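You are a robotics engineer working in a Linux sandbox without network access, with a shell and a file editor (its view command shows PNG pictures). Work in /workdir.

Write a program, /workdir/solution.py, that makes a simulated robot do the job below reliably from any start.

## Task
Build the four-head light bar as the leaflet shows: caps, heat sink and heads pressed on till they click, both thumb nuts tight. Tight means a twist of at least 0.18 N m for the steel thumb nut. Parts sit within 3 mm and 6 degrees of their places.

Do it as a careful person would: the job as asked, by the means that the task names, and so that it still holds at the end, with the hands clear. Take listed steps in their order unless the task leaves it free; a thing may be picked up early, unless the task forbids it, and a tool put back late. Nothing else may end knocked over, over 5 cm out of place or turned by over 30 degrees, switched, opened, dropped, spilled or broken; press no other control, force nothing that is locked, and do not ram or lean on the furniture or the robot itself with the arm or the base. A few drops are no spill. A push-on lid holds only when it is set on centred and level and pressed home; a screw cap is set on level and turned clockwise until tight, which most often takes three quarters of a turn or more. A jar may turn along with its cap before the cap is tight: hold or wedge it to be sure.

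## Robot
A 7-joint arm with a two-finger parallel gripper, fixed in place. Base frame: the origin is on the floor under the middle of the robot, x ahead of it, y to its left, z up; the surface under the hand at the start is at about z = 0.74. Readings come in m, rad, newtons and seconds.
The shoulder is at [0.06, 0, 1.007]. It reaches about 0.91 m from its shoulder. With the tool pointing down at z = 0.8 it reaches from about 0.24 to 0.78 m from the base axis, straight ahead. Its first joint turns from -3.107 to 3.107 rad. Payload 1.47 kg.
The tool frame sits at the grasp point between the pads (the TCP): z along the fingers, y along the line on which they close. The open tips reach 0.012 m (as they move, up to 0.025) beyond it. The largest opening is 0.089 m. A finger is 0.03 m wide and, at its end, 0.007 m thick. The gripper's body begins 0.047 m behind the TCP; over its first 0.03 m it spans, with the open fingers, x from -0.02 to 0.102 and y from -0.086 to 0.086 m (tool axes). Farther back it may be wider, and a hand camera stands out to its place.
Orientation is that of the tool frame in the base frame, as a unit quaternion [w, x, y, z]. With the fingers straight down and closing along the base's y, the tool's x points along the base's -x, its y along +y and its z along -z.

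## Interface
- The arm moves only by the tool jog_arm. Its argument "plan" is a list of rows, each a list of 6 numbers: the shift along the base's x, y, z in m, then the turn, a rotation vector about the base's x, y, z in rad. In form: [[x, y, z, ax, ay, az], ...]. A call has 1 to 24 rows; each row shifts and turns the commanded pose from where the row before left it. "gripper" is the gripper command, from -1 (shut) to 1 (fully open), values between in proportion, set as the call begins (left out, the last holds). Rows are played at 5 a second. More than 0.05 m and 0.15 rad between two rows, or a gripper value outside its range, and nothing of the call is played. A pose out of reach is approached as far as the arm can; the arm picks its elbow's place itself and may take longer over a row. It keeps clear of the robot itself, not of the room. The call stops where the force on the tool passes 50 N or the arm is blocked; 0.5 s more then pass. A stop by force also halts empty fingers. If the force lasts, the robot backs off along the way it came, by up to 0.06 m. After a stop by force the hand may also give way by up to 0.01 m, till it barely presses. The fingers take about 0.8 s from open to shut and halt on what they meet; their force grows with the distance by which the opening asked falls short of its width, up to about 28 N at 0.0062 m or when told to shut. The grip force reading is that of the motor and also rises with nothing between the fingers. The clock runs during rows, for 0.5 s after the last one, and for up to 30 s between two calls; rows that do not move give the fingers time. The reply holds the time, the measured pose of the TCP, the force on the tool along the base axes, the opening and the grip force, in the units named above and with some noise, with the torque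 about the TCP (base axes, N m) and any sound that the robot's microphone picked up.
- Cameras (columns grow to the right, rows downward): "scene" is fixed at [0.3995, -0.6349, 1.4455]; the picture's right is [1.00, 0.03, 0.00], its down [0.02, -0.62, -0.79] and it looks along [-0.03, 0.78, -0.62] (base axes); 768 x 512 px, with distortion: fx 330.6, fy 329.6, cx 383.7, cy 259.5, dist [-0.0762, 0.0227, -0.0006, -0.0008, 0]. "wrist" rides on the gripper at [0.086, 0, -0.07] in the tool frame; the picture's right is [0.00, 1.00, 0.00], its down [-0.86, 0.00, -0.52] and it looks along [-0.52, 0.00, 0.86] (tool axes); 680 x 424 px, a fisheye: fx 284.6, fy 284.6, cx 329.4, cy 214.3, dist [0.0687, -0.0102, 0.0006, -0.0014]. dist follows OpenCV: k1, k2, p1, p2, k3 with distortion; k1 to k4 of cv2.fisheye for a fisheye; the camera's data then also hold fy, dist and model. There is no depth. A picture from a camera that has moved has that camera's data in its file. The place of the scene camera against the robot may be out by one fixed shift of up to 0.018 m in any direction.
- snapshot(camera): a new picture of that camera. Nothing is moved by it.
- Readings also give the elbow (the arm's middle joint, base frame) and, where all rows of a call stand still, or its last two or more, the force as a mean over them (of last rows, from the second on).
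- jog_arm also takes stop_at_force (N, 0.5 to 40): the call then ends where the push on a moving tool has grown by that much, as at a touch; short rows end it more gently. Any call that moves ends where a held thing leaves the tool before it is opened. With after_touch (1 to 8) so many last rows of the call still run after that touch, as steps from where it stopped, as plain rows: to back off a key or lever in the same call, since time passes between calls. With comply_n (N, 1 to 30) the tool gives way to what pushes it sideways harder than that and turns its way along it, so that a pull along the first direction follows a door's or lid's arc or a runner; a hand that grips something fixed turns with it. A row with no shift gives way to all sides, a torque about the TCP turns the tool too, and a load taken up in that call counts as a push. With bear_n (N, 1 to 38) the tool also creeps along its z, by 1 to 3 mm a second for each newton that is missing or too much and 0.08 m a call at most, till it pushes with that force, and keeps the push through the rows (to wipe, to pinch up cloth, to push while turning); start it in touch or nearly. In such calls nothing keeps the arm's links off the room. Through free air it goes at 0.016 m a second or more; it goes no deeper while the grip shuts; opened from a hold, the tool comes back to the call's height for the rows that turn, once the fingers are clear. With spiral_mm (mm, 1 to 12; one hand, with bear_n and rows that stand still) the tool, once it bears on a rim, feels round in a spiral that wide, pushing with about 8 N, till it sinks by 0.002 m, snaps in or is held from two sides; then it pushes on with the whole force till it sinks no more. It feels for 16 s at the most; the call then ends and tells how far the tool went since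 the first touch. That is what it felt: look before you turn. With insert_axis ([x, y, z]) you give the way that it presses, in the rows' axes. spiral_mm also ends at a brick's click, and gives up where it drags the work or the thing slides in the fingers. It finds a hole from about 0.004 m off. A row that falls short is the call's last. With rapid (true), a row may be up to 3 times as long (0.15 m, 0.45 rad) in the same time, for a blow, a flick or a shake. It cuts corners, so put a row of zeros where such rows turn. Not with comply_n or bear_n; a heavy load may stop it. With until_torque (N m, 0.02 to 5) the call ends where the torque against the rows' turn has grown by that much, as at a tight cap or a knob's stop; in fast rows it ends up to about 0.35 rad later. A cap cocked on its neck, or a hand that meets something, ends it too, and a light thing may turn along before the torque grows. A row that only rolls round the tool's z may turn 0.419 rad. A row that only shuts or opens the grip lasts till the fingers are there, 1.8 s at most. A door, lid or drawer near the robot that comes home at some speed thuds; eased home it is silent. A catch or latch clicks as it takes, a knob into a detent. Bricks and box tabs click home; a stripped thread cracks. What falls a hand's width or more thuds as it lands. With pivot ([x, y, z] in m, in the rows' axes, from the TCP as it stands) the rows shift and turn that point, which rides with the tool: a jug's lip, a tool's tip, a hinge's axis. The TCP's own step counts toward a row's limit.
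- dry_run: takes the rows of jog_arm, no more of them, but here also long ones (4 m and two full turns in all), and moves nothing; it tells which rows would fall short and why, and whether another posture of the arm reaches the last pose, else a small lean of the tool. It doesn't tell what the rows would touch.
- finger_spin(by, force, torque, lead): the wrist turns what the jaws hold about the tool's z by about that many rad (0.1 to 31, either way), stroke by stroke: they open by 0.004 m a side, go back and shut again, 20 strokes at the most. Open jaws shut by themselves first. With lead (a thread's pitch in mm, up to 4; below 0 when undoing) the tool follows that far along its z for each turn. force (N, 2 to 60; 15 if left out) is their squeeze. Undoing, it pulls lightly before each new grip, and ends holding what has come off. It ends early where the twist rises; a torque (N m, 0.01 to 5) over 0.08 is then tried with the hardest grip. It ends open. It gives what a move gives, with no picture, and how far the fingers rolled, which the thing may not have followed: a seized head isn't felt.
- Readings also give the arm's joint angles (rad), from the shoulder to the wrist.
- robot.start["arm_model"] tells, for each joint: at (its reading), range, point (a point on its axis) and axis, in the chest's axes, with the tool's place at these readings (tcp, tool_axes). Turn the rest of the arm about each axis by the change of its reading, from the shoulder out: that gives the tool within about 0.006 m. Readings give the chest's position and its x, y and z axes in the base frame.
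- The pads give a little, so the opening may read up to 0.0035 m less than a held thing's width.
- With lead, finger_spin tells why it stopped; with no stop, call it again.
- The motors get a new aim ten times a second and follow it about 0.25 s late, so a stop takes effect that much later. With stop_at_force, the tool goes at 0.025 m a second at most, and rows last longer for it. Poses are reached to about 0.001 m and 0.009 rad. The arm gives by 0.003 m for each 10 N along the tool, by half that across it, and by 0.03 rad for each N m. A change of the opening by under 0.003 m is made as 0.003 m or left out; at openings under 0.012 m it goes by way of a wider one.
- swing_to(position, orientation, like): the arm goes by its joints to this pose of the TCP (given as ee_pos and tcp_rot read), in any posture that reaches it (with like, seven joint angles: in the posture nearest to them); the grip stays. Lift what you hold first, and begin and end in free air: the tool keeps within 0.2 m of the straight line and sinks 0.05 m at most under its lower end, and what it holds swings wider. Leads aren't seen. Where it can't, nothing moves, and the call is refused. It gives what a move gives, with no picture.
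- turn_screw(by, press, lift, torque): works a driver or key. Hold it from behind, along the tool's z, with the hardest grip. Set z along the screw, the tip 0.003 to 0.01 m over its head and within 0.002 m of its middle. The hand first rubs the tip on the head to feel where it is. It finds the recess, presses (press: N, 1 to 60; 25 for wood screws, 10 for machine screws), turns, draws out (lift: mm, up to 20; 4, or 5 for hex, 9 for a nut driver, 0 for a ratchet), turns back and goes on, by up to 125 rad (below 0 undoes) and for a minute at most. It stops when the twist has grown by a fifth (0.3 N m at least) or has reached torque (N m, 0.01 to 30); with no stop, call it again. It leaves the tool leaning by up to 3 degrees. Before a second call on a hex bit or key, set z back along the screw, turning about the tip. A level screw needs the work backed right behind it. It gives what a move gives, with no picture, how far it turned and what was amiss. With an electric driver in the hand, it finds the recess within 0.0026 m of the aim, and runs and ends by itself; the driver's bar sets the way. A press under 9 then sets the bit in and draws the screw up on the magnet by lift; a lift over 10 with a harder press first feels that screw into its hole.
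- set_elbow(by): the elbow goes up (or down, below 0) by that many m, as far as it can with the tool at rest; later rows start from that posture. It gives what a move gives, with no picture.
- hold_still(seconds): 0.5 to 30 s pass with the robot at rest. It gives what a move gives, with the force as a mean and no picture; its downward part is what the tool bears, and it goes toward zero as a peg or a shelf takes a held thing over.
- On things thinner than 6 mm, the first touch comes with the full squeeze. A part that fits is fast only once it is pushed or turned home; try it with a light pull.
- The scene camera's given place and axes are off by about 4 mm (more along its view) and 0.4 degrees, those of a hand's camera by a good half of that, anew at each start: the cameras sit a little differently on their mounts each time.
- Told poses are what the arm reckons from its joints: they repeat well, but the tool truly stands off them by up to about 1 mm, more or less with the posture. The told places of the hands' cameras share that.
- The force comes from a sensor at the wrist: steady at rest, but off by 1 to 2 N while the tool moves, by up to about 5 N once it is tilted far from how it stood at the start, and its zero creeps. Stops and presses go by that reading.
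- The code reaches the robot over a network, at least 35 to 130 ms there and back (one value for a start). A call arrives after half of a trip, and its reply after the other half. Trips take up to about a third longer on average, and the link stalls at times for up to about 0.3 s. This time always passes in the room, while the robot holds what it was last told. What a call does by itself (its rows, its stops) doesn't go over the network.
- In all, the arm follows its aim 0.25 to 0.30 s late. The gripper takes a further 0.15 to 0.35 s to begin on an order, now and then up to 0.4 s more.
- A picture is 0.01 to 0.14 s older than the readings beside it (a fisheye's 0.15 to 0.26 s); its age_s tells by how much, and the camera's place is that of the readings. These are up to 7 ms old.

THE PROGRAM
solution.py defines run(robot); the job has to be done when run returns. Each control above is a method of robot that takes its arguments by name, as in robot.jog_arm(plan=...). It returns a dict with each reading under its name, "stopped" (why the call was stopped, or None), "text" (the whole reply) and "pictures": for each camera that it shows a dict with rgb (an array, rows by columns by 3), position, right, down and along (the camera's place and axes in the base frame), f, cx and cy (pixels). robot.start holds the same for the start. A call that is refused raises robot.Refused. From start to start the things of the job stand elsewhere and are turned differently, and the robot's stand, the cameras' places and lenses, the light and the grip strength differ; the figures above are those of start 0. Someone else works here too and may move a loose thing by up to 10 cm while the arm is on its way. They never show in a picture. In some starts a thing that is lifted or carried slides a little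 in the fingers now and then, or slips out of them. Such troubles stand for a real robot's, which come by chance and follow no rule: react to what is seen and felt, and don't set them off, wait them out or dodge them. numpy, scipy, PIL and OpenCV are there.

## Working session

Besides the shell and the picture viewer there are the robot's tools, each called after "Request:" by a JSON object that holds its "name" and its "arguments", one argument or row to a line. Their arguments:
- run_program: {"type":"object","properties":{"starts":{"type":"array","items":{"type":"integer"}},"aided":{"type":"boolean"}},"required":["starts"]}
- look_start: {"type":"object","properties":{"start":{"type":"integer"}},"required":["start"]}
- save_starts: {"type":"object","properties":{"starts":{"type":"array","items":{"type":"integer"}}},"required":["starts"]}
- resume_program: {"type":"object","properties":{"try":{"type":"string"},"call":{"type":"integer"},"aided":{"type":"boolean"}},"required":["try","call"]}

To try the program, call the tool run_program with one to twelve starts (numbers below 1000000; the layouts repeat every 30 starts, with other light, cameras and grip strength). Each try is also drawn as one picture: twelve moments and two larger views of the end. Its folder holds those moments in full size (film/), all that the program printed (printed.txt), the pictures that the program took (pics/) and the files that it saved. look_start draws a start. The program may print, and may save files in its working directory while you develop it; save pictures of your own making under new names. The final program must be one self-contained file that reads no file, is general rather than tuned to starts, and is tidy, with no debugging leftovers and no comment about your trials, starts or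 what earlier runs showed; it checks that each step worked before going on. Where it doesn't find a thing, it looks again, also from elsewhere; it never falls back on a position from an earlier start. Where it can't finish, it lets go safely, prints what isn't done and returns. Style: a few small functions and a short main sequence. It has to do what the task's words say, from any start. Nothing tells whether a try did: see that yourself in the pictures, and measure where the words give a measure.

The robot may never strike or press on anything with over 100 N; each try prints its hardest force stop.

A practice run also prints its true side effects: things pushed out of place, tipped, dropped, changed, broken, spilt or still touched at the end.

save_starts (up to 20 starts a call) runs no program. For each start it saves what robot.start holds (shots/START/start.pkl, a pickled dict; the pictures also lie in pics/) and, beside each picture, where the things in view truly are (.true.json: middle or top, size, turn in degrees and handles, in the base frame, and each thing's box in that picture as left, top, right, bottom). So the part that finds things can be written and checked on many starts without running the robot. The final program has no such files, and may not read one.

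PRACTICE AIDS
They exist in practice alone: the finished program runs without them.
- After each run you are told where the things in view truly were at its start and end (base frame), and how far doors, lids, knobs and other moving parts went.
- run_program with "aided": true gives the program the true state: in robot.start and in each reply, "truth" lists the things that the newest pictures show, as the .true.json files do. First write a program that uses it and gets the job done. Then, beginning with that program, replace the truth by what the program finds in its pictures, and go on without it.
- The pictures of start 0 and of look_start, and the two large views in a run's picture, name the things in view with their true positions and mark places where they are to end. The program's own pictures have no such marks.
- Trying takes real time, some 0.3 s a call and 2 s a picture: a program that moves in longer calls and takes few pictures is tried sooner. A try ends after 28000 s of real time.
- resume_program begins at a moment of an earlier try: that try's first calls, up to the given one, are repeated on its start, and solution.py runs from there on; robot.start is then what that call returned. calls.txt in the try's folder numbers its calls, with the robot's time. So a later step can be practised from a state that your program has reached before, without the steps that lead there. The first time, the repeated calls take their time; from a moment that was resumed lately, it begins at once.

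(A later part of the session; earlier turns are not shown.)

```bash
cd /workdir; cat > tmp/tab.py <<'E'
import pickle, numpy as np, cv2, json
def things(s):
    out=[]
    for c in ['scene','wrist']:
        for t in json.load(open(f'shots/{s}/pics/000_{c}.true.json'))['things']:
            if not any(o['name']==t['name'] and o['centre']==t['centre'] for o in out): out.append(t)
    return out
if __name__=='__main__':
  names=set()
  for s in range(30):
    T=things(s)
    names|={t['name'] for t in T}
    c=[t for t in T if 'cover' in t['name']][0]
    r=[(round(float(np.hypot(*t['centre'][:2])),2),t['name'][:8]) for t in T]
    print(s,c['centre'],c['yaw'],'rmin',min(r),'rmax',max(r),'tilted',[(t['name'],t['tilt']) for t in T if t['tilt']], set(t['foot_top_z'][0] for t in T))
  print(names)
E
python3 tmp/tab.py
```

```text
0 [0.717, 0.099, 0.776] 92.0 rmin (0.45, 'steel th') rmax (0.9, 'small co') tilted [] {0.74}
1 [0.687, 0.036, 0.776] -89.0 rmin (0.41, 'blue stu') rmax (0.8, 'small co') tilted [] {0.74}
2 [0.68, 0.253, 0.776] -95.0 rmin (0.38, 'steel th') rmax (0.91, 'small co') tilted [('white spacer sleeve', 90)] {0.74, 0.737}
3 [0.747, 0.177, 0.776] -89.0 rmin (0.43, 'white sp') rmax (0.87, 'small co') tilted [] {0.74}
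4 [0.708, 0.02, 0.776] -93.0 rmin (0.36, 'white sp') rmax (0.9, 'small co') tilted [] {0.74}
5 [0.806, 0.084, 0.776] -93.0 rmin (0.45, 'white sp') rmax (0.89, 'tilt mot') tilted [] {0.74}
6 [0.744, -0.044, 0.776] -89.0 rmin (0.41, 'heat sin') rmax (0.88, 'pixel he') tilted [] {0.74}
7 [0.548, 0.407, 0.776] -45.0 rmin (0.42, 'white sp') rmax (0.88, 'pixel he') tilted [] {0.74, 0.746}
8 [0.47, 0.483, 0.776] -41.0 rmin (0.37, 'blue stu') rmax (0.81, 'tilt mot') tilted [] {0.74}
9 [0.671, 0.194, 0.776] -91.0 rmin (0.35, 'blue stu') rmax (0.86, 'tilt mot') tilted [] {0.74}
10 [0.708, 0.206, 0.776] -90.0 rmin (0.4, 'blue stu') rmax (0.85, 'small co') tilted [] {0.74}
11 [0.717, 0.234, 0.776] -89.0 rmin (0.44, 'white sp') rmax (0.9, 'white sp') tilted [] {0.74}
12 [0.571, 0.005, 0.776] -91.0 rmin (0.27, 'blue stu') rmax (0.77, 'tilt mot') tilted [] {0.74}
13 [0.674, 0.165, 0.776] -86.0 rmin (0.36, 'steel th') rmax (0.82, 'tilt mot') tilted [] {0.74}
14 [0.675, 0.05, 0.776] -90.0 rmin (0.35, 'blue stu') rmax (0.87, 'tilt mot') tilted [] {0.74}
15 [0.719, 0.192, 0.776] -91.0 rmin (0.4, 'steel th') rmax (0.91, 'tilt mot') tilted [] {0.74}
16 [0.661, -0.018, 0.776] -88.0 rmin (0.33, 'blue stu') rmax (0.73, 'tilt mot') tilted [] {0.74}
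17 [0.639, 0.429, 0.776] -43.0 rmin (0.43, 'blue stu') rmax (0.84, 'blue stu') tilted [] {0.74}
18 [0.631, 0.341, 0.776] -42.0 rmin (0.37, 'heat sin') rmax (0.85, 'pixel he') tilted [] {0.74}
19 [0.762, -0.01, 0.776] -92.0 rmin (0.42, 'heat sin') rmax (0.81, 'white sp') tilted [] {0.74}
20 [0.605, 0.004, 0.776] -90.0 rmin (0.31, 'white sp') rmax (0.77, 'tilt mot') tilted [] {0.74}
21 [0.662, -0.13, 0.776] -90.0 rmin (0.31, 'blue stu') rmax (0.78, 'tilt mot') tilted [] {0.74}
22 [0.67, 0.166, 0.776] -89.0 rmin (0.36, 'blue stu') rmax (0.83, 'white sp') tilted [] {0.74}
23 [0.668, 0.088, 0.776] -92.0 rmin (0.38, 'blue stu') rmax (0.89, 'small co') tilted [] {0.74}
24 [0.613, 0.326, 0.776] -46.0 rmin (0.34, 'blue stu') rmax (0.78, 'white sp') tilted [] {0.74}
25 [0.753, 0.091, 0.776] -88.0 rmin (0.41, 'blue stu') rmax (0.82, 'small co') tilted [] {0.74}
26 [0.508, 0.478, 0.776] -45.0 rmin (0.37, 'white sp') rmax (0.8, 'tilt mot') tilted [] {0.74}
27 [0.696, 0.064, 0.776] -88.0 rmin (0.38, 'blue stu') rmax (0.77, 'white sp') tilted [] {0.74}
28 [0.78, 0.023, 0.776] -94.0 rmin (0.46, 'steel th') rmax (0.85, 'small co') tilted [] {0.746, 0.74}
29 [0.742, 0.022, 0.776] -91.0 rmin (0.41, 'blue stu') rmax (0.92, 'pixel he') tilted [] {0.74}
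{'small control board', 'heat sink', 'steel thumb nut', 'pixel head', 'tilt motor', 'white spacer sleeve', 'long bar cover', 'blue stud cap'}
```

```bash
cd /workdir; cat > tmp/base.py <<'E'
import numpy as np, cv2, pickle, math
from scipy.spatial.transform import Rotation as Rot
def qR(q): return Rot.from_quat([q[1],q[2],q[3],q[0]]).as_matrix()
def Rz(a): return Rot.from_rotvec([0,0,a]).as_matrix()
def Ry(a): return Rot.from_rotvec([0,a,0]).as_matrix()
def Rx(a): return Rot.from_rotvec([a,0,0]).as_matrix()
DOWN=np.diag([-1.,1,-1])
class A:
    def __init__(s,robot):
        s.r=robot; s.last=robot.start; s.n=0
    @property
    def p(s): return np.array(s.last['ee_pos'])
    @property
    def R(s): return qR(s.last['tcp_rot'])
    def go(s,p,R,**kw):
        d=np.array(p)-s.p; w=Rot.from_matrix(R@s.R.T).as_rotvec()
        n=int(max(1,np.ceil(np.linalg.norm(d)/0.04),np.ceil(np.linalg.norm(w)/0.14)))
        row=[float(x) for x in np.r_[d,w]/n]
        while n>0:
            k=min(n,24); n-=k
            s.last=s.r.jog_arm(plan=[row]*k,**kw)
        return s.last
    def snap(s,name,cam='wrist'):
        r=s.r.snapshot(camera=cam)
        pickle.dump(r,open(f'{name}.pkl','wb'))
        return r
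E
cat tmp/base.py > solution.py; cat >> solution.py <<'E'
def run(robot):
    a=A(robot)
    print([m for m in dir(robot) if not m.startswith('_')])
    print(robot.start.get('truth'))
    r=a.go([0.6,0.1,1.08],Ry(-0.3)@DOWN); print(r['text']); print(r.keys(), r['pictures'].keys())
    r=a.snap('l0'); print(r['text'], r.keys())
    for i,(p,t) in enumerate([([0.76,0.1,1.02],-0.5),([0.8,0.18,1.0],-0.6),([0.8,0.02,1.0],-0.6),([0.8,0.18,0.93],-0.6),([0.8,0.02,0.93],-0.6)]):
        r=a.go(p,Ry(t)@DOWN); print(r['text'])
        a.snap(f'l{i+1}')
    a.go([0.7,0.1,1.05],Ry(-0.3)@DOWN)
E
```

```text
(no output)
```

Request:
{"name": "run_program", "arguments": {
  "starts": [0],
  "aided": true
}}

```text
start 0: the program ran to its end; ended at 16 s after 13 calls; force stops 0; side effects: none; picture: runs/004_start0/film.png
truly, at the start (base frame, m): white spacer sleeve middle [0.453, 0.365, 0.754], turned -22.0 degrees; white spacer sleeve middle [0.469, 0.145, 0.754], turned -35.0 degrees; white spacer sleeve middle [0.422, 0.47, 0.754], turned 117.0 degrees; white spacer sleeve middle [0.814, 0.14, 0.754], turned -67.0 degrees; tilt motor middle [0.576, 0.446, 0.757], turned 176.0 degrees; tilt motor middle [0.64, 0.555, 0.757], turned 179.0 degrees; small control board middle [0.761, 0.474, 0.746], turned 61.0 degrees; long bar cover middle [0.717, 0.099, 0.776], turned 92.0 degrees; blue stud cap middle [0.436, 0.238, 0.747], turned 74.0 degrees; blue stud cap middle [0.811, 0.098, 0.747], turned -97.0 degrees; blue stud cap middle [0.675, -0.259, 0.747], turned -125.0 degrees; blue stud cap middle [0.71, -0.292, 0.747], turned 16.0 degrees; heat sink middle [0.459, 0.037, 0.749], turned -69.0 degrees; steel thumb nut middle [0.406, 0.334, 0.747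], turned 26.0 degrees; steel thumb nut middle [0.444, 0.098, 0.747], turned 61.0 degrees; pixel head middle [0.779, -0.194, 0.765], turned 143.0 degrees
truly, at the end (base frame, m): white spacer sleeve middle [0.453, 0.365, 0.754], turned -22.0 degrees; white spacer sleeve middle [0.469, 0.145, 0.754], turned -35.0 degrees; white spacer sleeve middle [0.422, 0.47, 0.754], turned 117.0 degrees; white spacer sleeve middle [0.814, 0.14, 0.754], turned -67.0 degrees; tilt motor middle [0.576, 0.446, 0.757], turned 176.0 degrees; tilt motor middle [0.64, 0.555, 0.757], turned 179.0 degrees; small control board middle [0.761, 0.474, 0.746], turned 61.0 degrees; long bar cover middle [0.717, 0.099, 0.776], turned 92.0 degrees; blue stud cap middle [0.811, 0.098, 0.747], turned -97.0 degrees; blue stud cap middle [0.675, -0.259, 0.747], turned -125.0 degrees; blue stud cap middle [0.71, -0.292, 0.747], turned 16.0 degrees; heat sink middle [0.459, 0.037, 0.749], turned -69.0 degrees; steel thumb nut middle [0.406, 0.334, 0.747], turned 26.0 degrees; steel thumb nut middle [0.444, 0.098, 0.747], turned 61.0 degrees; pixel head middle [0.779, -0.194, 0.765], turned 143.0 degrees; pixel head middle [0.517, -0.286, 0.765], turned -163.0 degrees
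.0, 1.0]]
dict_keys(['stopped', 'text', 'time_s', 'ee_pos', 'tcp_rot', 'force', 'moment', 'finger_gap', 'grasp_force', 'joint angles', 'elbow', "joints allow a turn about the tool's z of", 'chest position', 'chest axes', 'truth', 'pictures']) dict_keys([])
taken dict_keys(['stopped', 'text', 'taken', 'truth', 'pictures'])
time_s: 4.7
ee_pos: [0.7589, 0.1017, 1.0207]
tcp_rot: [0.249, 0.001, 0.969, 0.0]
force: [-0.4, -0.2, 0.0]
moment: [-0.01, -0.07, 0.0]
finger_gap: 0.0889
grasp_force: 0.1
joint angles: [0.471, 0.475, -0.393, 1.48, 0.148, 0.721, -3.061]
elbow: [0.2271, 0.0631, 1.245]
joints allow a turn about the tool's z of: [6.283, 0.0]
chest position: [0.0001, 0.0001, 1.0071]
chest axes: [[1.0, 0.0, 0.0], [0.0, 1.0, 0.0], [0.0, 0.0, 1.0]]
time_s: 6.2
ee_pos: [0.8004, 0.1815, 0.9994]
tcp_rot: [0.294, 0.0, 0.956, 0.0]
force: [-0.1, 0.4, 0.0]
moment: [-0.09, -0.03, -0.05]
finger_gap: 0.0889
grasp_force: 0.1
joint angles: [0.531, 0.667, -0.375, 1.295, 0.103, 0.637, -2.906]
elbow: [0.2591, 0.095, 1.207]
joints allow a turn about the tool's z of: [6.283, -0.349]
chest position: [0.0001, 0.0002, 1.0071]
chest axes: [[1.0, 0.0, 0.0], [0.0, 1.0, 0.0], [0.0, 0.0, 1.0]]
time_s: 8.1
ee_pos: [0.7997, 0.017, 1.0001]
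tcp_rot: [0.295, 0.0, 0.956, -0.001]
force: [-0.1, -0.3, -0.3]
moment: [-0.03, -0.04, 0.0]
finger_gap: 0.0889
grasp_force: 0.0
joint angles: [-0.017, 0.534, 0.054, 1.463, -0.079, 0.548, -3.065]
elbow: [0.254, -0.0009, 1.232]
joints allow a turn about the tool's z of: [6.283, -0.349]
chest position: [0.0001, 0.0, 1.0071]
chest axes: [[1.0, -0.0001, 0.0], [0.0001, 1.0, 0.0001], [0.0, -0.0001, 1.0]]
time_s: 10.6
ee_pos: [0.8005, 0.1805, 0.9299]
tcp_rot: [0.299, -0.001, 0.954, 0.0]
force: [-0.1, 0.0, -0.1]
moment: [-0.05, -0.04, -0.01]
finger_gap: 0.0889
grasp_force: 0.0
joint angles: [0.26, 0.696, -0.002, 1.396, -0.319, 0.478, -2.642]
elbow: [0.2811, 0.0581, 1.1979]
joints allow a turn about the tool's z of: [6.283, -0.698]
chest position: [0.0001, 0.0001, 1.0071]
chest axes: [[1.0, 0.0, 0.0], [0.0, 1.0, 0.0], [0.0, 0.0, 1.0]]
time_s: 13.1
ee_pos: [0.8001, 0.0221, 0.9296]
tcp_rot: [0.295, -0.001, 0.956, -0.001]
force: [-0.1, 0.0, -0.2]
moment: [-0.07, -0.05, -0.03]
finger_gap: 0.0889
grasp_force: 0.0
joint angles: [-0.147, 0.623, 0.215, 1.543, -0.311, 0.401, -2.906]
elbow: [0.272, -0.0199, 1.2149]
joints allow a turn about the tool's z of: [6.283, -0.524]
chest position: [0.0001, 0.0001, 1.0071]
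chest axes: [[1.0, 0.0, 0.0], [0.0, 1.0, 0.0], [0.0, 0.0, 1.0]]
```

```bash
cd /workdir; ls -R runs/004_start0 | head -60; head -c 2500 runs/004_start0/printed.txt; cat runs/004_start0/calls.txt | cut -c1-200
```

```text
runs/004_start0:
calls.txt
film
film.png
l0.pkl
l1.pkl
l2.pkl
l3.pkl
l4.pkl
l5.pkl
pics
printed.txt
solution.py

runs/004_start0/film:
00_0s.png
01_0s.png
02_6s.png
03_6s.png
04_6s.png
05_6s.png
06_13s.png
07_13s.png
08_13s.png
09_13s.png
10_16s.png
11_16s.png

runs/004_start0/pics:
000_scene.json
000_scene.png
000_wrist.json
000_wrist.png
002_wrist.json
002_wrist.png
004_wrist.json
004_wrist.png
007_wrist.json
007_wrist.png
009_wrist.json
009_wrist.png
011_wrist.json
011_wrist.png
014_wrist.json
014_wrist.png
['Refused', 'start']
[{'name': 'white spacer sleeve', 'centre': [0.453, 0.365, 0.754], 'size': [0.015, 0.015, 0.028], 'yaw': -22.0, 'tilt': 0, 'foot_top_z': [0.74, 0.767]}, {'name': 'white spacer sleeve', 'centre': [0.469, 0.145, 0.754], 'size': [0.015, 0.015, 0.028], 'yaw': -35.0, 'tilt': 0, 'foot_top_z': [0.74, 0.767]}, {'name': 'white spacer sleeve', 'centre': [0.422, 0.47, 0.754], 'size': [0.015, 0.015, 0.028], 'yaw': 117.0, 'tilt': 0, 'foot_top_z': [0.74, 0.767]}, {'name': 'white spacer sleeve', 'centre': [0.814, 0.14, 0.754], 'size': [0.015, 0.015, 0.028], 'yaw': -67.0, 'tilt': 0, 'foot_top_z': [0.74, 0.767]}, {'name': 'tilt motor', 'centre': [0.576, 0.446, 0.757], 'size': [0.092, 0.044, 0.034], 'yaw': 176.0, 'tilt': 0, 'foot_top_z': [0.74, 0.774]}, {'name': 'tilt motor', 'centre': [0.64, 0.555, 0.757], 'size': [0.092, 0.044, 0.034], 'yaw': 179.0, 'tilt': 0, 'foot_top_z': [0.74, 0.774]}, {'name': 'small control board', 'centre': [0.761, 0.474, 0.746], 'size': [0.05, 0.088, 0.012], 'yaw': 61.0, 'tilt': 0, 'foot_top_z': [0.74, 0.752]}, {'name':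 'long bar cover', 'centre': [0.717, 0.099, 0.776], 'size': [0.47, 0.111, 0.072], 'yaw': 92.0, 'tilt': 0, 'foot_top_z': [0.74, 0.812]}, {'name': 'blue stud cap', 'centre': [0.436, 0.238, 0.747], 'size': [0.014, 0.014, 0.014], 'yaw': 74.0, 'tilt': 0, 'foot_top_z': [0.74, 0.753]}, {'name': 'blue stud cap', 'centre': [0.811, 0.098, 0.747], 'size': [0.014, 0.014, 0.014], 'yaw': -97.0, 'tilt': 0, 'foot_top_z': [0.74, 0.753]}, {'name': 'blue stud cap', 'centre': [0.675, -0.259, 0.747], 'size': [0.014, 0.014, 0.014], 'yaw': -125.0, 'tilt': 0, 'foot_top_z': [0.74, 0.753]}, {'name': 'blue stud cap', 'centre': [0.71, -0.292, 0.747], 'size': [0.014, 0.014, 0.014], 'yaw': 16.0, 'tilt': 0, 'foot_top_z': [0.74, 0.753]}, {'name': 'heat sink', 'centre': [0.459, 0.037, 0.749], 'size': [0.024, 0.024, 0.018], 'yaw': -69.0, 'tilt': 0, 'foot_top_z': [0.74, 0.758]}, {'name': 'steel thumb nut', 'centre': [0.406, 0.334, 0.747], 'size': [0.026, 0.026, 0.015], 'yaw': 26.0, 'tilt': 0, 'foot_top_z': [0.74, 0.755]}, {'name': 'steel thumb nut', 'centre': [0.444, 0.098, 0.747], 'size': [0.026, 0.026, 0.015], 'yaw': 61.0, 'tilt': 0, 'foot_top_z': [0.74, 0.755]}, {'name': 'pixel head', 'centre': [0.779, -0.194, 0.765], 'size': [0.05, 0.05, 0.05], 'yaw': 143.0, 'tilt': 0, 'foot_top_z': [0.74, 0.79]}]
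time_s: 2.2
ee_pos: [0.6005, 0.0986, 1.0802]
tcp_rot: [0.148, -0.001, 0.989, 0.001]
force: [0.2, -0.1, -0.1]
moment: [-0.02, 0.01, -0.02]
finger_gap1 2.2 s jog_arm
2 2.3 s snapshot
3 4.7 s jog_arm
4 4.8 s snapshot
5 6.2 s jog_arm
6 6.3 s snapshot
7 8.1 s jog_arm
8 8.2 s snapshot
9 10.6 s jog_arm
10 10.7 s snapshot
11 13.1 s jog_arm
12 13.2 s snapshot
13 15.6 s jog_arm
```

```bash
cd /workdir; cat > tmp/cam.py <<'E'
import numpy as np, cv2, pickle
def project(pic,P):
    P=np.asarray(P,float); d=P-pic['position']
    x=d@pic['right']; y=d@pic['down']; z=d@pic['along']; k=pic['dist']
    if pic['model']=='fisheye':
        r=np.hypot(x,y)+1e-12; t=np.arctan2(r,z); t2=t*t
        td=t*(1+t2*(k[0]+t2*(k[1]+t2*(k[2]+t2*k[3]))))
        u=x/r*td; v=y/r*td
    else:
        x=x/z;y=y/z;r2=x*x+y*y; g=1+r2*(k[0]+r2*(k[1]+r2*k[4]))
        u=x*g+2*k[2]*x*y+k[3]*(r2+2*x*x); v=y*g+k[2]*(r2+2*y*y)+2*k[3]*x*y
    return np.stack([pic['f']*u+pic['cx'],pic['fy']*v+pic['cy']],-1)
def rays(pic,uv):
    uv=np.asarray(uv,float); u=(uv[...,0]-pic['cx'])/pic['f']; v=(uv[...,1]-pic['cy'])/pic['fy']; k=pic['dist']
    if pic['model']=='fisheye':
        td=np.hypot(u,v)+1e-12; t=td.copy()
        for _ in range(12):
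            t2=t*t; t=td/(1+t2*(k[0]+t2*(k[1]+t2*(k[2]+t2*k[3]))))
        x=u/td*np.sin(t); y=v/td*np.sin(t); z=np.cos(t)
    else:
        x,y=u.copy(),v.copy()
        for _ in range(12):
            r2=x*x+y*y; g=1+r2*(k[0]+r2*(k[1]+r2*k[4]))
            x,y=(u-2*k[2]*x*y-k[3]*(r2+2*x*x))/g,(v-k[2]*(r2+2*y*y)-2*k[3]*x*y)/g
        z=np.ones_like(x)
    d=x[...,None]*pic['right']+y[...,None]*pic['down']+z[...,None]*pic['along']
    return d/np.linalg.norm(d,axis=-1,keepdims=True)
def onz(pic,uv,z):
    d=rays(pic,uv); return pic['position']+d*((z-pic['position'][2])/d[...,2])[...,None]
def virt(pic,along,up,f,W,H):
    along=np.array(along,float);along/=np.linalg.norm(along)
    r=np.cross(along,up);r/=np.linalg.norm(r);dn=np.cross(along,r)
    u,v=np.meshgrid(np.arange(W)-W/2,np.arange(H)-H/2)
    P=pic['position']+u[...,None]/f*r+v[...,None]/f*dn+along
    m=project(pic,P).astype(np.float32)
    return cv2.remap(pic['rgb'][:,:,::-1],m[...,0],m[...,1],cv2.INTER_CUBIC)
def ld(f,cam='wrist'):
    return pickle.load(open(f,'rb'))['pictures'][cam]
def tri(pics,uvs):
    A=np.zeros((3,3));b=np.zeros(3);ds=[]
    for p,uv in zip(pics,uvs):
        d=rays(p,np.array([uv]))[0];M=np.eye(3)-np.outer(d,d);A+=M;b+=M@p['position'];ds.append(M)
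    X=np.linalg.solve(A,b)
    return X,[float(np.linalg.norm(M@(X-p['position']))) for M,p in zip(ds,pics)]
E
cd tmp; python3 -c "
from cam import *
for i in range(6):
    p=ld(f'../runs/004_start0/l{i}.pkl')
    cv2.imwrite(f'l{i}.png',virt(p,[0.7,0,-0.7],[0,0,1],700,1400,1000))
"
```

```text
(no output)
```

View /workdir/tmp/l1.png

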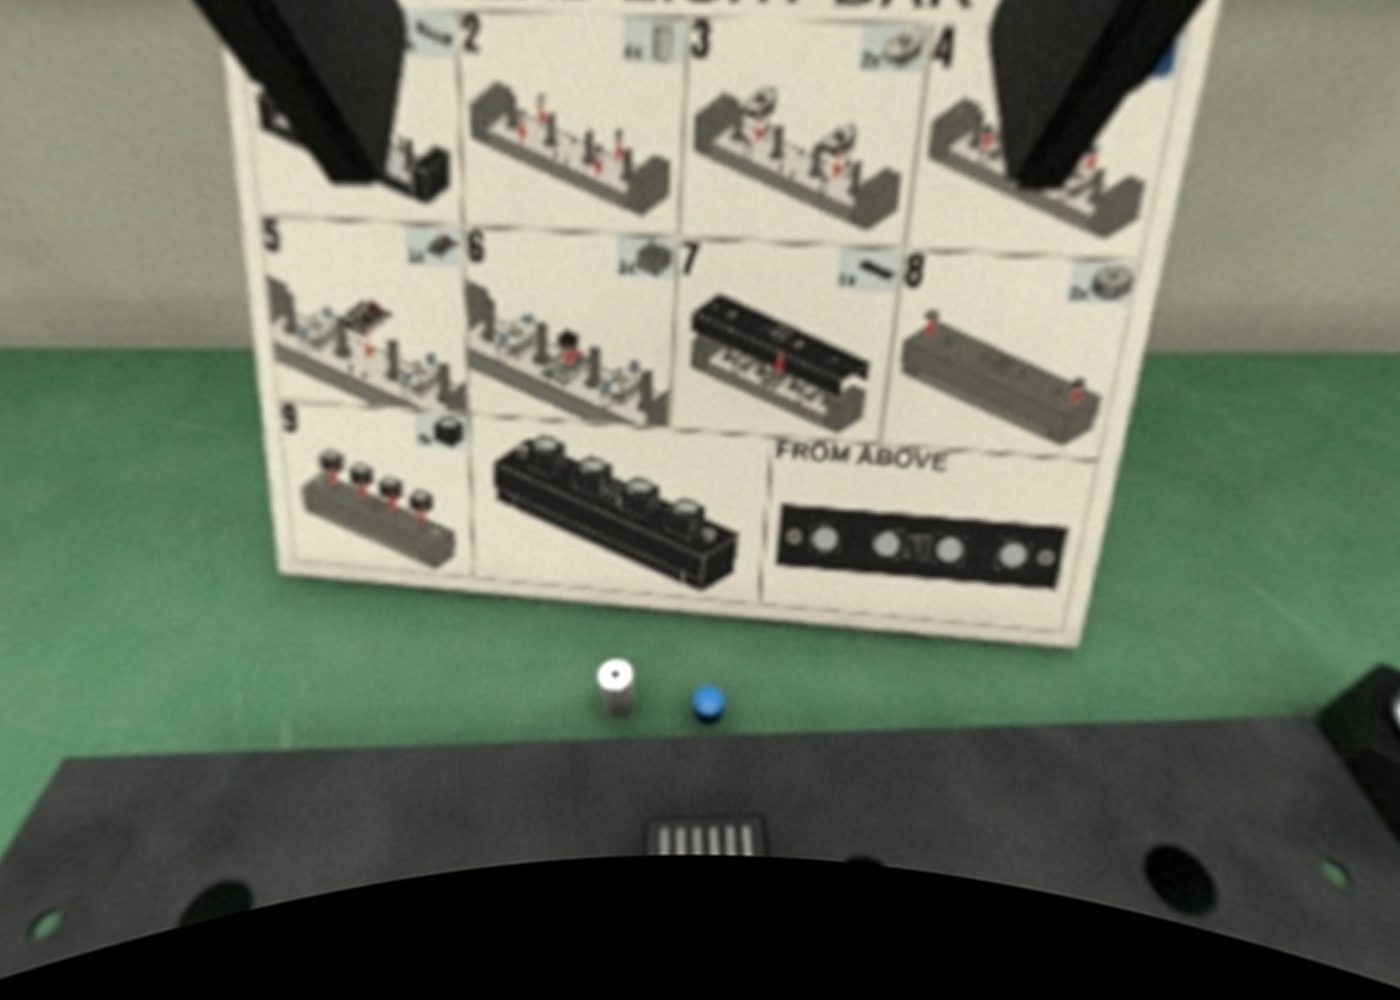

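```bash
cd /workdir/tmp; python3 -c "
from cam import *
ims=[]
for i in range(2,6):
    p=ld(f'../runs/004_start0/l{i}.pkl')
    ims.append(virt(p,[0.8,0,-0.6],[0,0,1],600,1000,700))
cv2.imwrite('l.png',np.vstack([np.hstack(ims[:2]),np.hstack(ims[2:])]))
"
```

```text
(no output)
```

View /workdir/tmp/l.png

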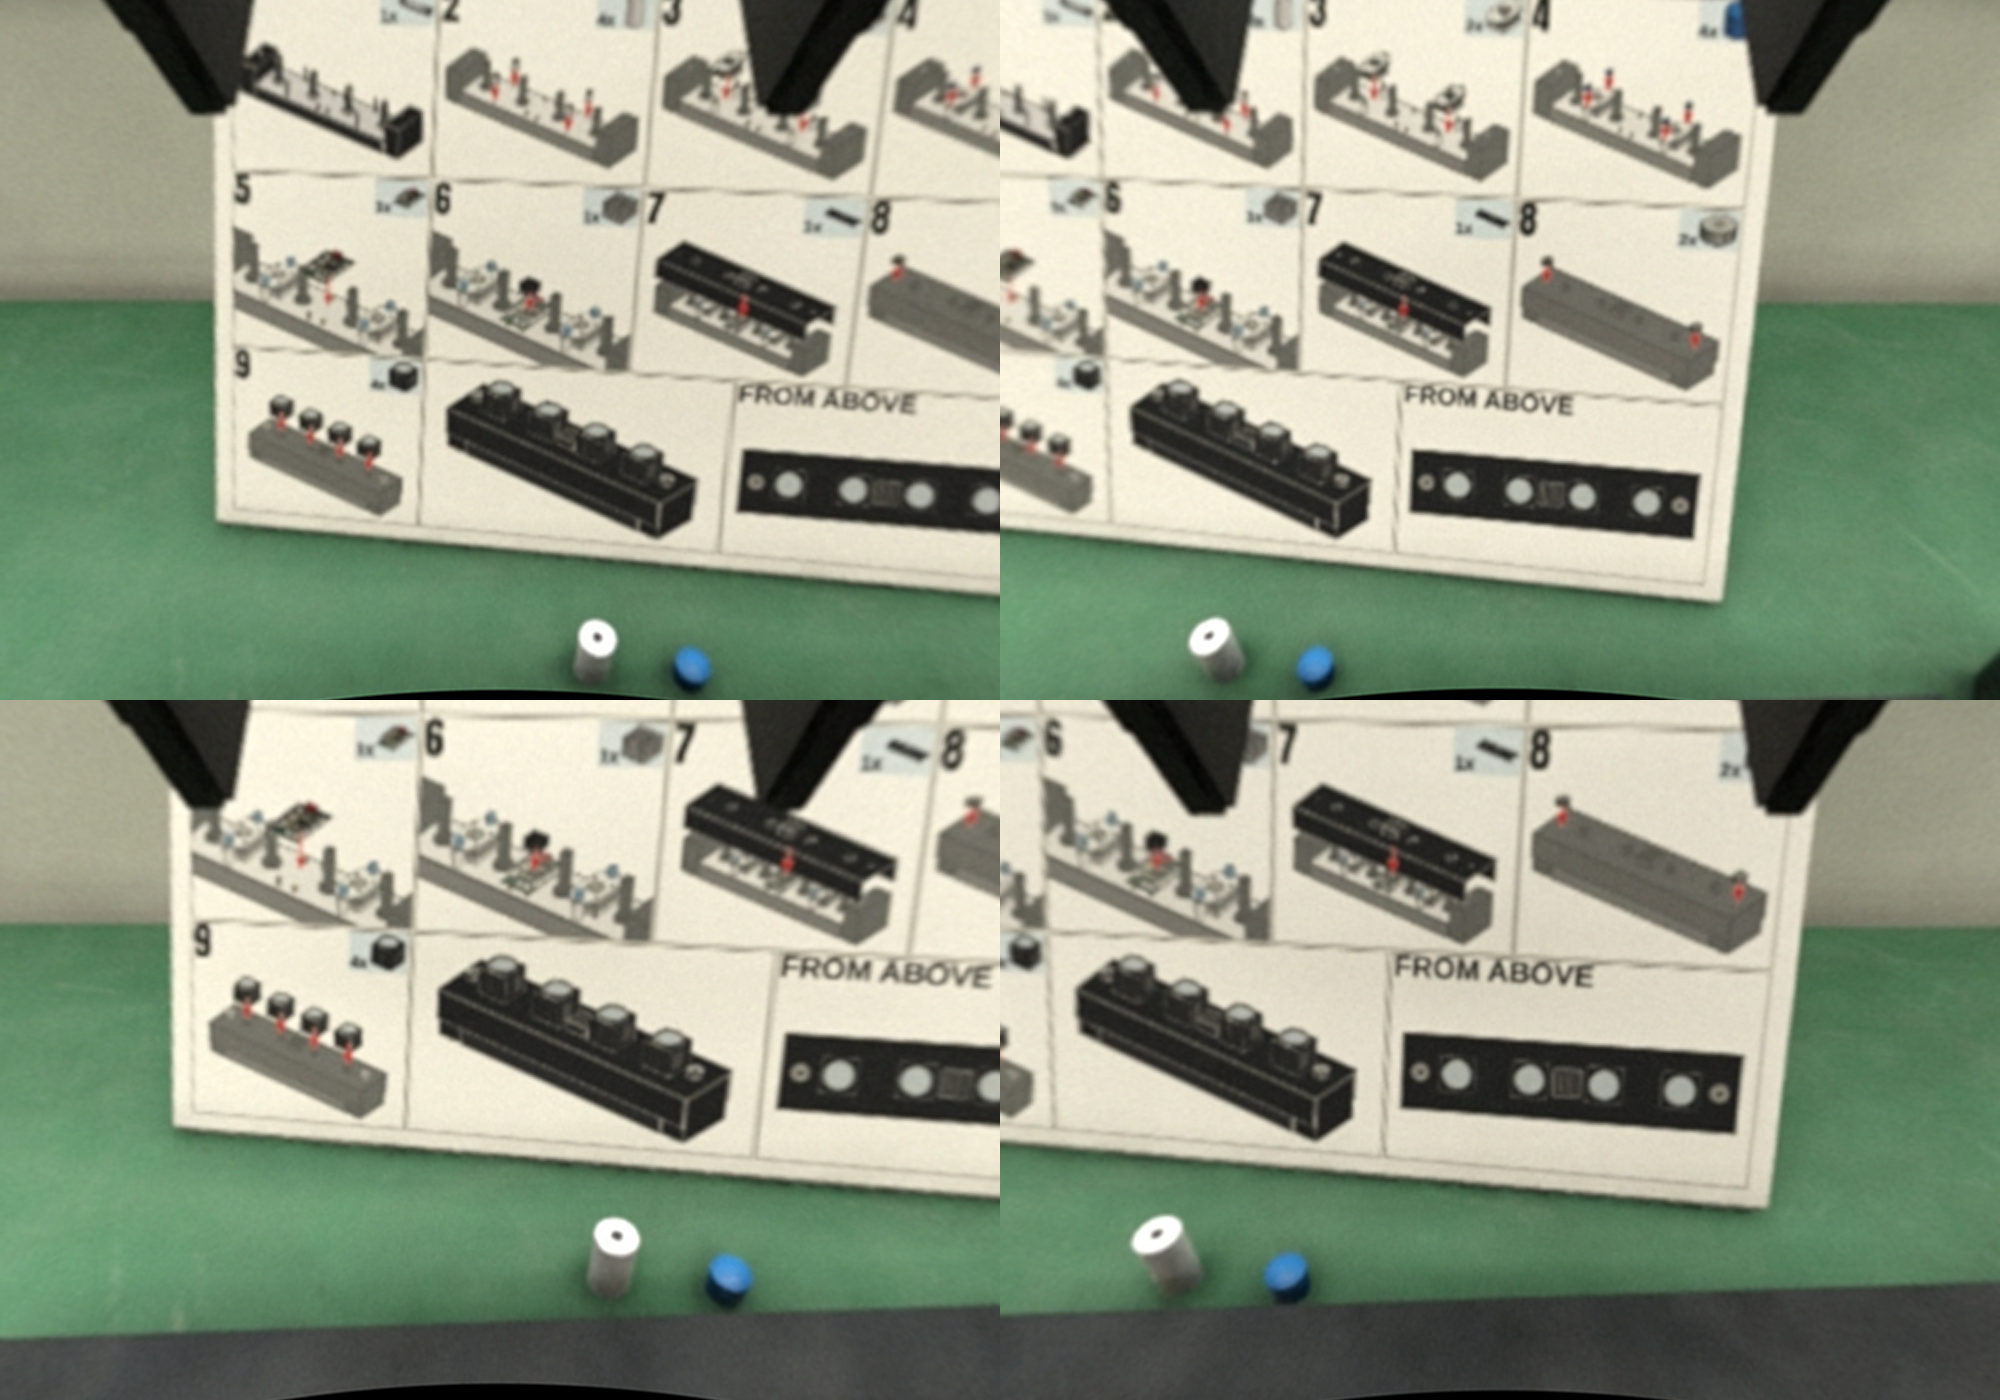

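```bash
cd /workdir; cat tmp/base.py > solution.py; cat >> solution.py <<'E'
def run(robot):
    a=A(robot)
    k=0
    def look(p,R):
        nonlocal k
        r=a.go(p,R); p1=a.p
        a.last=robot.jog_arm(plan=[[0]*6]*2); p2=a.p
        e=Rot.from_matrix(a.R@R.T).as_rotvec()
        print(k,np.round(p,3),'err',np.round((p1-p)*1e3,1),np.round((p2-p)*1e3,1),np.round(e,4),a.last['joint angles'],a.last['stopped'])
        a.snap(f'v{k}'); k+=1
    for y in [0.32,0.23,0.14,0.05,-0.04]:
        look([0.60,y,0.90],DOWN)
    for y in [-0.04,0.05,0.14,0.23,0.32]:
        look([0.55,y,0.88],DOWN)
    for y in [0.32,0.23,0.14,0.05,-0.04]:
        look([0.56,y,0.89],Ry(0.54)@DOWN)
    look([0.50,0.14,0.86],Ry(-0.4)@DOWN)
    look([0.58,0.14,0.92],Rz(-1.0)@DOWN)
    for y in [0.25,0.14,0.03]:
        look([0.58,y,0.90],Rz(-1.57)@DOWN)
    look([0.58,0.14,0.95],DOWN)
    # parts
    look([0.60,0.446,0.83],DOWN)
    look([0.576,0.446,0.80],DOWN)
    look([0.576,0.446,0.80],Rz(-1.57)@DOWN)
    look([0.576,0.446,0.83],Ry(0.54)@DOWN)
    look([0.6,0.4,0.9],DOWN)
    look([0.74,0.46,0.82],Rz(0.5)@Ry(-0.5)@DOWN)
    look([0.6,0.3,0.95],DOWN)
    look([0.47,0.04,0.88],DOWN)
    look([0.46,0.037,0.80],DOWN)
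    look([0.45,0.11,0.80],DOWN)
    look([0.44,0.238,0.80],DOWN)
    look([0.5,0.0,0.92],DOWN)
    look([0.52,-0.286,0.9],DOWN)
    look([0.52,-0.286,0.83],DOWN)
    look([0.6,0.0,0.95],DOWN)
    look([0.717,0.1,0.86],DOWN)
    look([0.717,0.28,0.88],Ry(-0.2)@DOWN)
    look([0.717,-0.08,0.88],Ry(-0.2)@DOWN)
    for i,(p,t) in enumerate([([0.8,0.1,0.97],-0.6),([0.88,0.19,0.93],-0.9),([0.88,0.15,0.97],-0.9)]):
        look(p,Ry(t)@DOWN)
    a.go([0.7,0.1,1.05],Ry(-0.3)@DOWN)
E
```

```text
(no output)
```

Request:
{"name": "run_program", "arguments": {
  "starts": [0]
}}

```text
start 0: the program ran to its end; ended at 133 s after 127 calls; force stops 1, the hardest at 50 N; side effects: none; picture: runs/005_start0/film.png
truly, at the start (base frame, m): white spacer sleeve middle [0.453, 0.365, 0.754], turned -22.0 degrees; white spacer sleeve middle [0.469, 0.145, 0.754], turned -35.0 degrees; white spacer sleeve middle [0.422, 0.47, 0.754], turned 117.0 degrees; white spacer sleeve middle [0.814, 0.14, 0.754], turned -67.0 degrees; tilt motor middle [0.576, 0.446, 0.757], turned 176.0 degrees; tilt motor middle [0.64, 0.555, 0.757], turned 179.0 degrees; small control board middle [0.761, 0.474, 0.746], turned 61.0 degrees; long bar cover middle [0.717, 0.099, 0.776], turned 92.0 degrees; blue stud cap middle [0.436, 0.238, 0.747], turned 74.0 degrees; blue stud cap middle [0.811, 0.098, 0.747], turned -97.0 degrees; blue stud cap middle [0.675, -0.259, 0.747], turned -125.0 degrees; blue stud cap middle [0.71, -0.292, 0.747], turned 16.0 degrees; heat sink middle [0.459, 0.037, 0.749], turned -69.0 degrees; steel thumb nut middle [0.406, 0.334, 0.747], turned 26.0 degrees; steel thumb nut middle [0.444, 0.098, 0.747], turned 61.0 degrees; pixel head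 middle [0.779, -0.194, 0.765], turned 143.0 degrees
truly, at the end (base frame, m): white spacer sleeve middle [0.453, 0.365, 0.754], turned -22.0 degrees; white spacer sleeve middle [0.469, 0.145, 0.754], turned -35.0 degrees; white spacer sleeve middle [0.422, 0.47, 0.754], turned 117.0 degrees; white spacer sleeve middle [0.814, 0.14, 0.754], turned -67.0 degrees; tilt motor middle [0.576, 0.446, 0.757], turned 176.0 degrees; tilt motor middle [0.64, 0.555, 0.757], turned 179.0 degrees; small control board middle [0.761, 0.474, 0.746], turned 61.0 degrees; long bar cover middle [0.717, 0.099, 0.776], turned 92.0 degrees; blue stud cap middle [0.811, 0.098, 0.747], turned -97.0 degrees; blue stud cap middle [0.675, -0.259, 0.747], turned -125.0 degrees; blue stud cap middle [0.71, -0.292, 0.747], turned 16.0 degrees; heat sink middle [0.459, 0.037, 0.749], turned -69.0 degrees; steel thumb nut middle [0.406, 0.334, 0.747], turned 26.0 degrees; steel thumb nut middle [0.444, 0.098, 0.747], turned 61.0 degrees; pixel head middle [0.779, -0.194, 0.765], turned 143.0 degrees; pixel head middle [0.517, -0.286, 0.765], turned -163.0 degrees
 ] err [ -0.8  -0.8 -14.1] [ -0.6  -1.3 -14.3] [-0.1894 -0.1887 -0.6842] [0.492, 1.349, 0.668, 0.396, -0.368, 1.625, -1.695] None
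25 [0.6 0.4 0.9] err [-0.6  0.4  0.7] [-0.6  0.5  0.5] [0.006 0.    0.004] [0.223, 0.929, 0.791, 1.059, -0.616, 1.368, -2.239] None
26 [0.74 0.46 0.82] err [0.  0.8 2.4] [0.4 0.2 0.4] [-0.0018  0.0011 -0.0038] [0.351, 1.3, 0.695, 0.724, -0.904, 0.81, -2.724] None
27 [0.6  0.3  0.95] err [-0.7 -0.6  0.6] [-0.6  0.2 -0.7] [-0.002  0.002  0.004] [-0.075, 0.689, 0.866, 1.351, -0.522, 1.335, -2.349] None
28 [0.47 0.04 0.88] err [-0.2  0.4  0. ] [0.  0.4 0.1] [-0.002 -0.002 -0.006] [-0.145, -0.072, 0.241, 2.389, 0.021, 0.822, -3.054] None
29 [0.46  0.037 0.8  ] err [ 0.3 -0.3 -0.4] [ 0.1 -0.1  0. ] [0.008 0.002 0.004] [-0.145, 0.087, 0.232, 2.492, -0.024, 0.567, -3.039] None
30 [0.45 0.11 0.8 ] err [ 0.8 -1.1  0. ] [ 0.7 -0.9  0. ] [-0.006  0.002 -0.002] [-0.037, 0.099, 0.307, 2.477, -0.065, 0.572, -2.817] None
31 [0.44  0.238 0.8  ] err [-0.5  0.  -0.1] [-0.6 -0.5 -0.2] [ 0.002 -0.008  0.006] [0.154, 0.223, 0.403, 2.328, -0.157, 0.607, -2.473] None
32 [0.5  0.   0.92] err [0.6 1.  0.3] [0.5 0.8 0.2] [-0.006  0.006 -0.008] [1.127, -0.086, -1.105, 2.224, -0.099, 0.965, -3.054] None
33 [ 0.52  -0.286  0.9  ] err [-0.6  1.6  0.7] [-0.5  0.2  0.7] [0.002 0.    0.004] [1.501, -1.038, -1.606, 1.773, -1.049, 1.44, -3.056] None
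34 [ 0.52  -0.286  0.83 ] err [-0.7 -0.3 -0.4] [-0.7 -0.2  0. ] [0.002 0.    0.004] [1.518, -1.112, -1.719, 1.836, -1.152, 1.325, -3.019] None
35 [0.6  0.   0.95] err [ 1.5 -0.7 -0.1] [ 0.9  0.2 -0.3] [ 0.002 -0.002 -0.008] [2.056, -0.911, -1.595, 1.712, -0.916, 1.464, -2.55] None
36 [0.717 0.1   0.86 ] err [ 0.6 -0.5  0.3] [-0.5  0.2 -0.2] [-0.004  0.002  0.004] [2.69, -1.162, -1.911, 1.141, -1.058, 1.463, -2.555] None
37 [0.717 0.28  0.88 ] err [ 0.   0.1 -0.2] [ 0.2 -0.1 -0.2] [ 0.0042 -0.0023 -0.0016] [2.995, -1.159, -1.929, 1.093, -1.194, 1.333, -2.272] None
38 [ 0.717 -0.08   0.88 ] err [ 0.4 -0.1 -0.5] [ 0.5 -0.2 -0.1] [-0.0022 -0.0023  0.0018] [2.199, -1.093, -1.829, 1.459, -1.148, 1.211, -2.71] None
39 [0.8  0.1  0.97] err [ 0.4 -1.5  0.5] [ 0.3 -0.3  0.2] [-0.0032  0.0033 -0.0031] [2.534, -1.03, -1.854, 1.361, -1.395, 0.986, -2.354] None
40 [0.88 0.19 0.93] err [ 0.3 -1.1 -0.1] [-0.9  0.2 -0.1] [0.0019 0.0004 0.0053] [2.885, -1.229, -2.053, 1.031, -1.782, 0.728, -2.098] None
41 [0.88 0.15 0.97] err [1.  0.2 0.1] [1.1 0.2 0.2] [-0.0001 -0.0005 -0.0045] [2.794, -1.169, -2.004, 1.075, -1.716, 0.744, -2.18] None
```

```bash
cd /workdir; head -25 runs/005_start0/printed.txt; cd tmp; python3 -c "
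from cam import *
ims=[ld(f'../runs/005_start0/v{i}.pkl')['rgb'][::-1,::-1,::-1] for i in range(15)]
cv2.imwrite('l.png',np.vstack([np.hstack([ims[i] for i in r]) for r in [(0,1,2),(9,8,7),(10,11,12)]]))
"
```

```text
0 [0.6  0.32 0.9 ] err [0.1 0.3 0.8] [-0.7  0.6 -0.6] [0. 0. 0.] [0.937, 0.668, -0.565, 1.396, 0.368, 1.182, -2.812] None
1 [0.6  0.23 0.9 ] err [0. 0. 0.] [ 0.2 -0.3  0.1] [0. 0. 0.] [0.904, 0.529, -0.621, 1.627, 0.335, 1.096, -2.951] None
2 [0.6  0.14 0.9 ] err [0.1 0.8 0.4] [ 0.2 -0.4  0.1] [0. 0. 0.] [0.756, 0.412, -0.579, 1.773, 0.258, 1.033, -3.061] None
3 [0.6  0.05 0.9 ] err [-0.1  0.8 -0.5] [-0.1  0.8 -0.4] [0. 0. 0.] [0.133, 0.304, -0.044, 1.852, 0.016, 0.986, -3.06] None
4 [ 0.6  -0.04  0.9 ] err [-0.5  0.3  0.8] [-0.6 -1.   0.7] [0. 0. 0.] [-0.595, 0.351, 0.581, 1.85, -0.225, 1.005, -3.063] None
5 [ 0.55 -0.04  0.88] err [-0.6  0.  -0.6] [-0.1 -0.1 -0.5] [0. 0. 0.] [-0.824, 0.244, 0.778, 2.086, -0.22, 0.892, -3.063] None
6 [0.55 0.05 0.88] err [ 0.3 -0.5  0.5] [0.4 0.5 0.7] [0. 0. 0.] [-0.679, 0.257, 0.822, 2.079, -0.239, 0.901, -2.866] None
7 [0.55 0.14 0.88] err [ 0.2 -0.2  0.3] [-0.1 -0.1  0.4] [0. 0. 0.] [-0.497, 0.332, 0.834, 2.007, -0.305, 0.93, -2.646] None
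8 [0.55 0.23 0.88] err [ 0.2 -1.  -0.3] [-0.1 -0.2  0. ] [0. 0. 0.] [-0.281, 0.452, 0.815, 1.868, -0.391, 0.99, -2.438] None
9 [0.55 0.32 0.88] err [ 0.4 -0.7 -0.4] [ 0.2  0.3 -0.3] [0. 0. 0.] [-0.04, 0.604, 0.773, 1.651, -0.468, 1.08, -2.272] None
10 [0.56 0.32 0.89] err [ 0.2 -0.3 -0.3] [-0.2 -0.5  0.2] [-0.0005 -0.0035 -0.0019] [0.304, 1.206, 0.689, 0.471, -0.314, 2.0, -2.475] None
11 [0.56 0.23 0.89] err [-0.4  0.3 -0.8] [ 0.   0.  -0.4] [-0.0033  0.0004  0.003 ] [-0.054, 0.965, 0.787, 1.031, -0.33, 1.808, -2.522] None
12 [0.56 0.14 0.89] err [-0.5  0.9 -0.3] [-0.1  0.6  0. ] [ 0.0025 -0.0015  0.0014] [-0.265, 0.852, 0.791, 1.239, -0.332, 1.754, -2.648] None
13 [0.56 0.05 0.89] err [-0.1  0.2  0.2] [ 0.3 -0.4 -0.1] [ 0.0019  0.0067 -0.0005] [-0.421, 0.796, 0.766, 1.314, -0.358, 1.758, -2.789] None
14 [ 0.56 -0.04  0.89] err [ 0.1 -0.6  0.2] [ 0.  -0.1 -0.1] [-0.0005 -0.0035 -0.0019] [-0.546, 0.768, 0.73, 1.33, -0.403, 1.758, -2.939] None
15 [0.5  0.14 0.86] err [-0.5  0.5 -0.3] [-0.4  0.2 -0.2] [-0.0039 -0.0007 -0.0008] [-0.829, -0.068, 1.147, 2.567, -0.3, 0.232, -2.534] None
16 [0.58 0.14 0.92] err [-0.2 -0.2  0.2] [-0.6 -0.3 -0.1] [-0.001  -0.0018 -0.0016] [-0.579, 0.429, 0.969, 1.831, -0.398, 1.089, -1.604] None
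17 [0.58 0.25 0.9 ] err [ 0.8 -0.2 -0.3] [ 0.2  0.2 -0.1] [ 0.     -0.0028  0.002 ] [-0.199, 0.552, 0.798, 1.672, -0.435, 1.103, -0.85] None
18 [0.58 0.14 0.9 ] err [-0.1  0.6  0. ] [ 0.2  0.4 -0.1] [ 0.     -0.0028  0.002 ] [-0.48, 0.415, 0.845, 1.857, -0.361, 1.028, -1.065] None
19 [0.58 0.03 0.9 ] err [-1.3 -0.2 -0.5] [-0.2 -0.1 -0.5] [ 0.0028  0.0028 -0.0022] [-0.686, 0.337, 0.813, 1.934, -0.286, 0.995, -1.311] None
20 [0.58 0.14 0.95] err [-0.5 -0.1  0.6] [-0.6 -0.2  0.5] [ 0.    -0.002  0.   ] [-0.693, 0.473, 1.138, 1.772, -0.461, 1.196, -2.562] None
21 [0.6   0.446 0.83 ] err [  3.1 -10.8   8.3] [  3.6 -11.6   9. ] [-0.016  0.    -0.002] [0.342, 1.114, 0.775, 0.885, -0.709, 1.365, -2.208] None
22 [0.576 0.446 0.8  ] err [ 20.9 -11.7  35.8] [ 22.1 -11.2  36.6] [-0.034 -0.04   0.   ] [0.328, 1.066, 0.757, 0.988, -0.728, 1.309, -2.162] None
23 [0.576 0.446 0.8  ] err [-0.1 -1.3 -1.2] [-0.8 -0.8 -1. ] [-0.0014 -0.0014 -0.0008] [0.394, 1.011, 0.56, 1.115, -0.518, 1.147, -0.625] None
24 [0.576 0.446 0.83 ] err [ -0.8  -0.8 -14.1] [ -0.6  -1.3 -14.3] [-0.1894 -0.1887 -0.6842] [0.492, 1.349, 0.668, 0.396, -0.368, 1.625, -1.695] None
```

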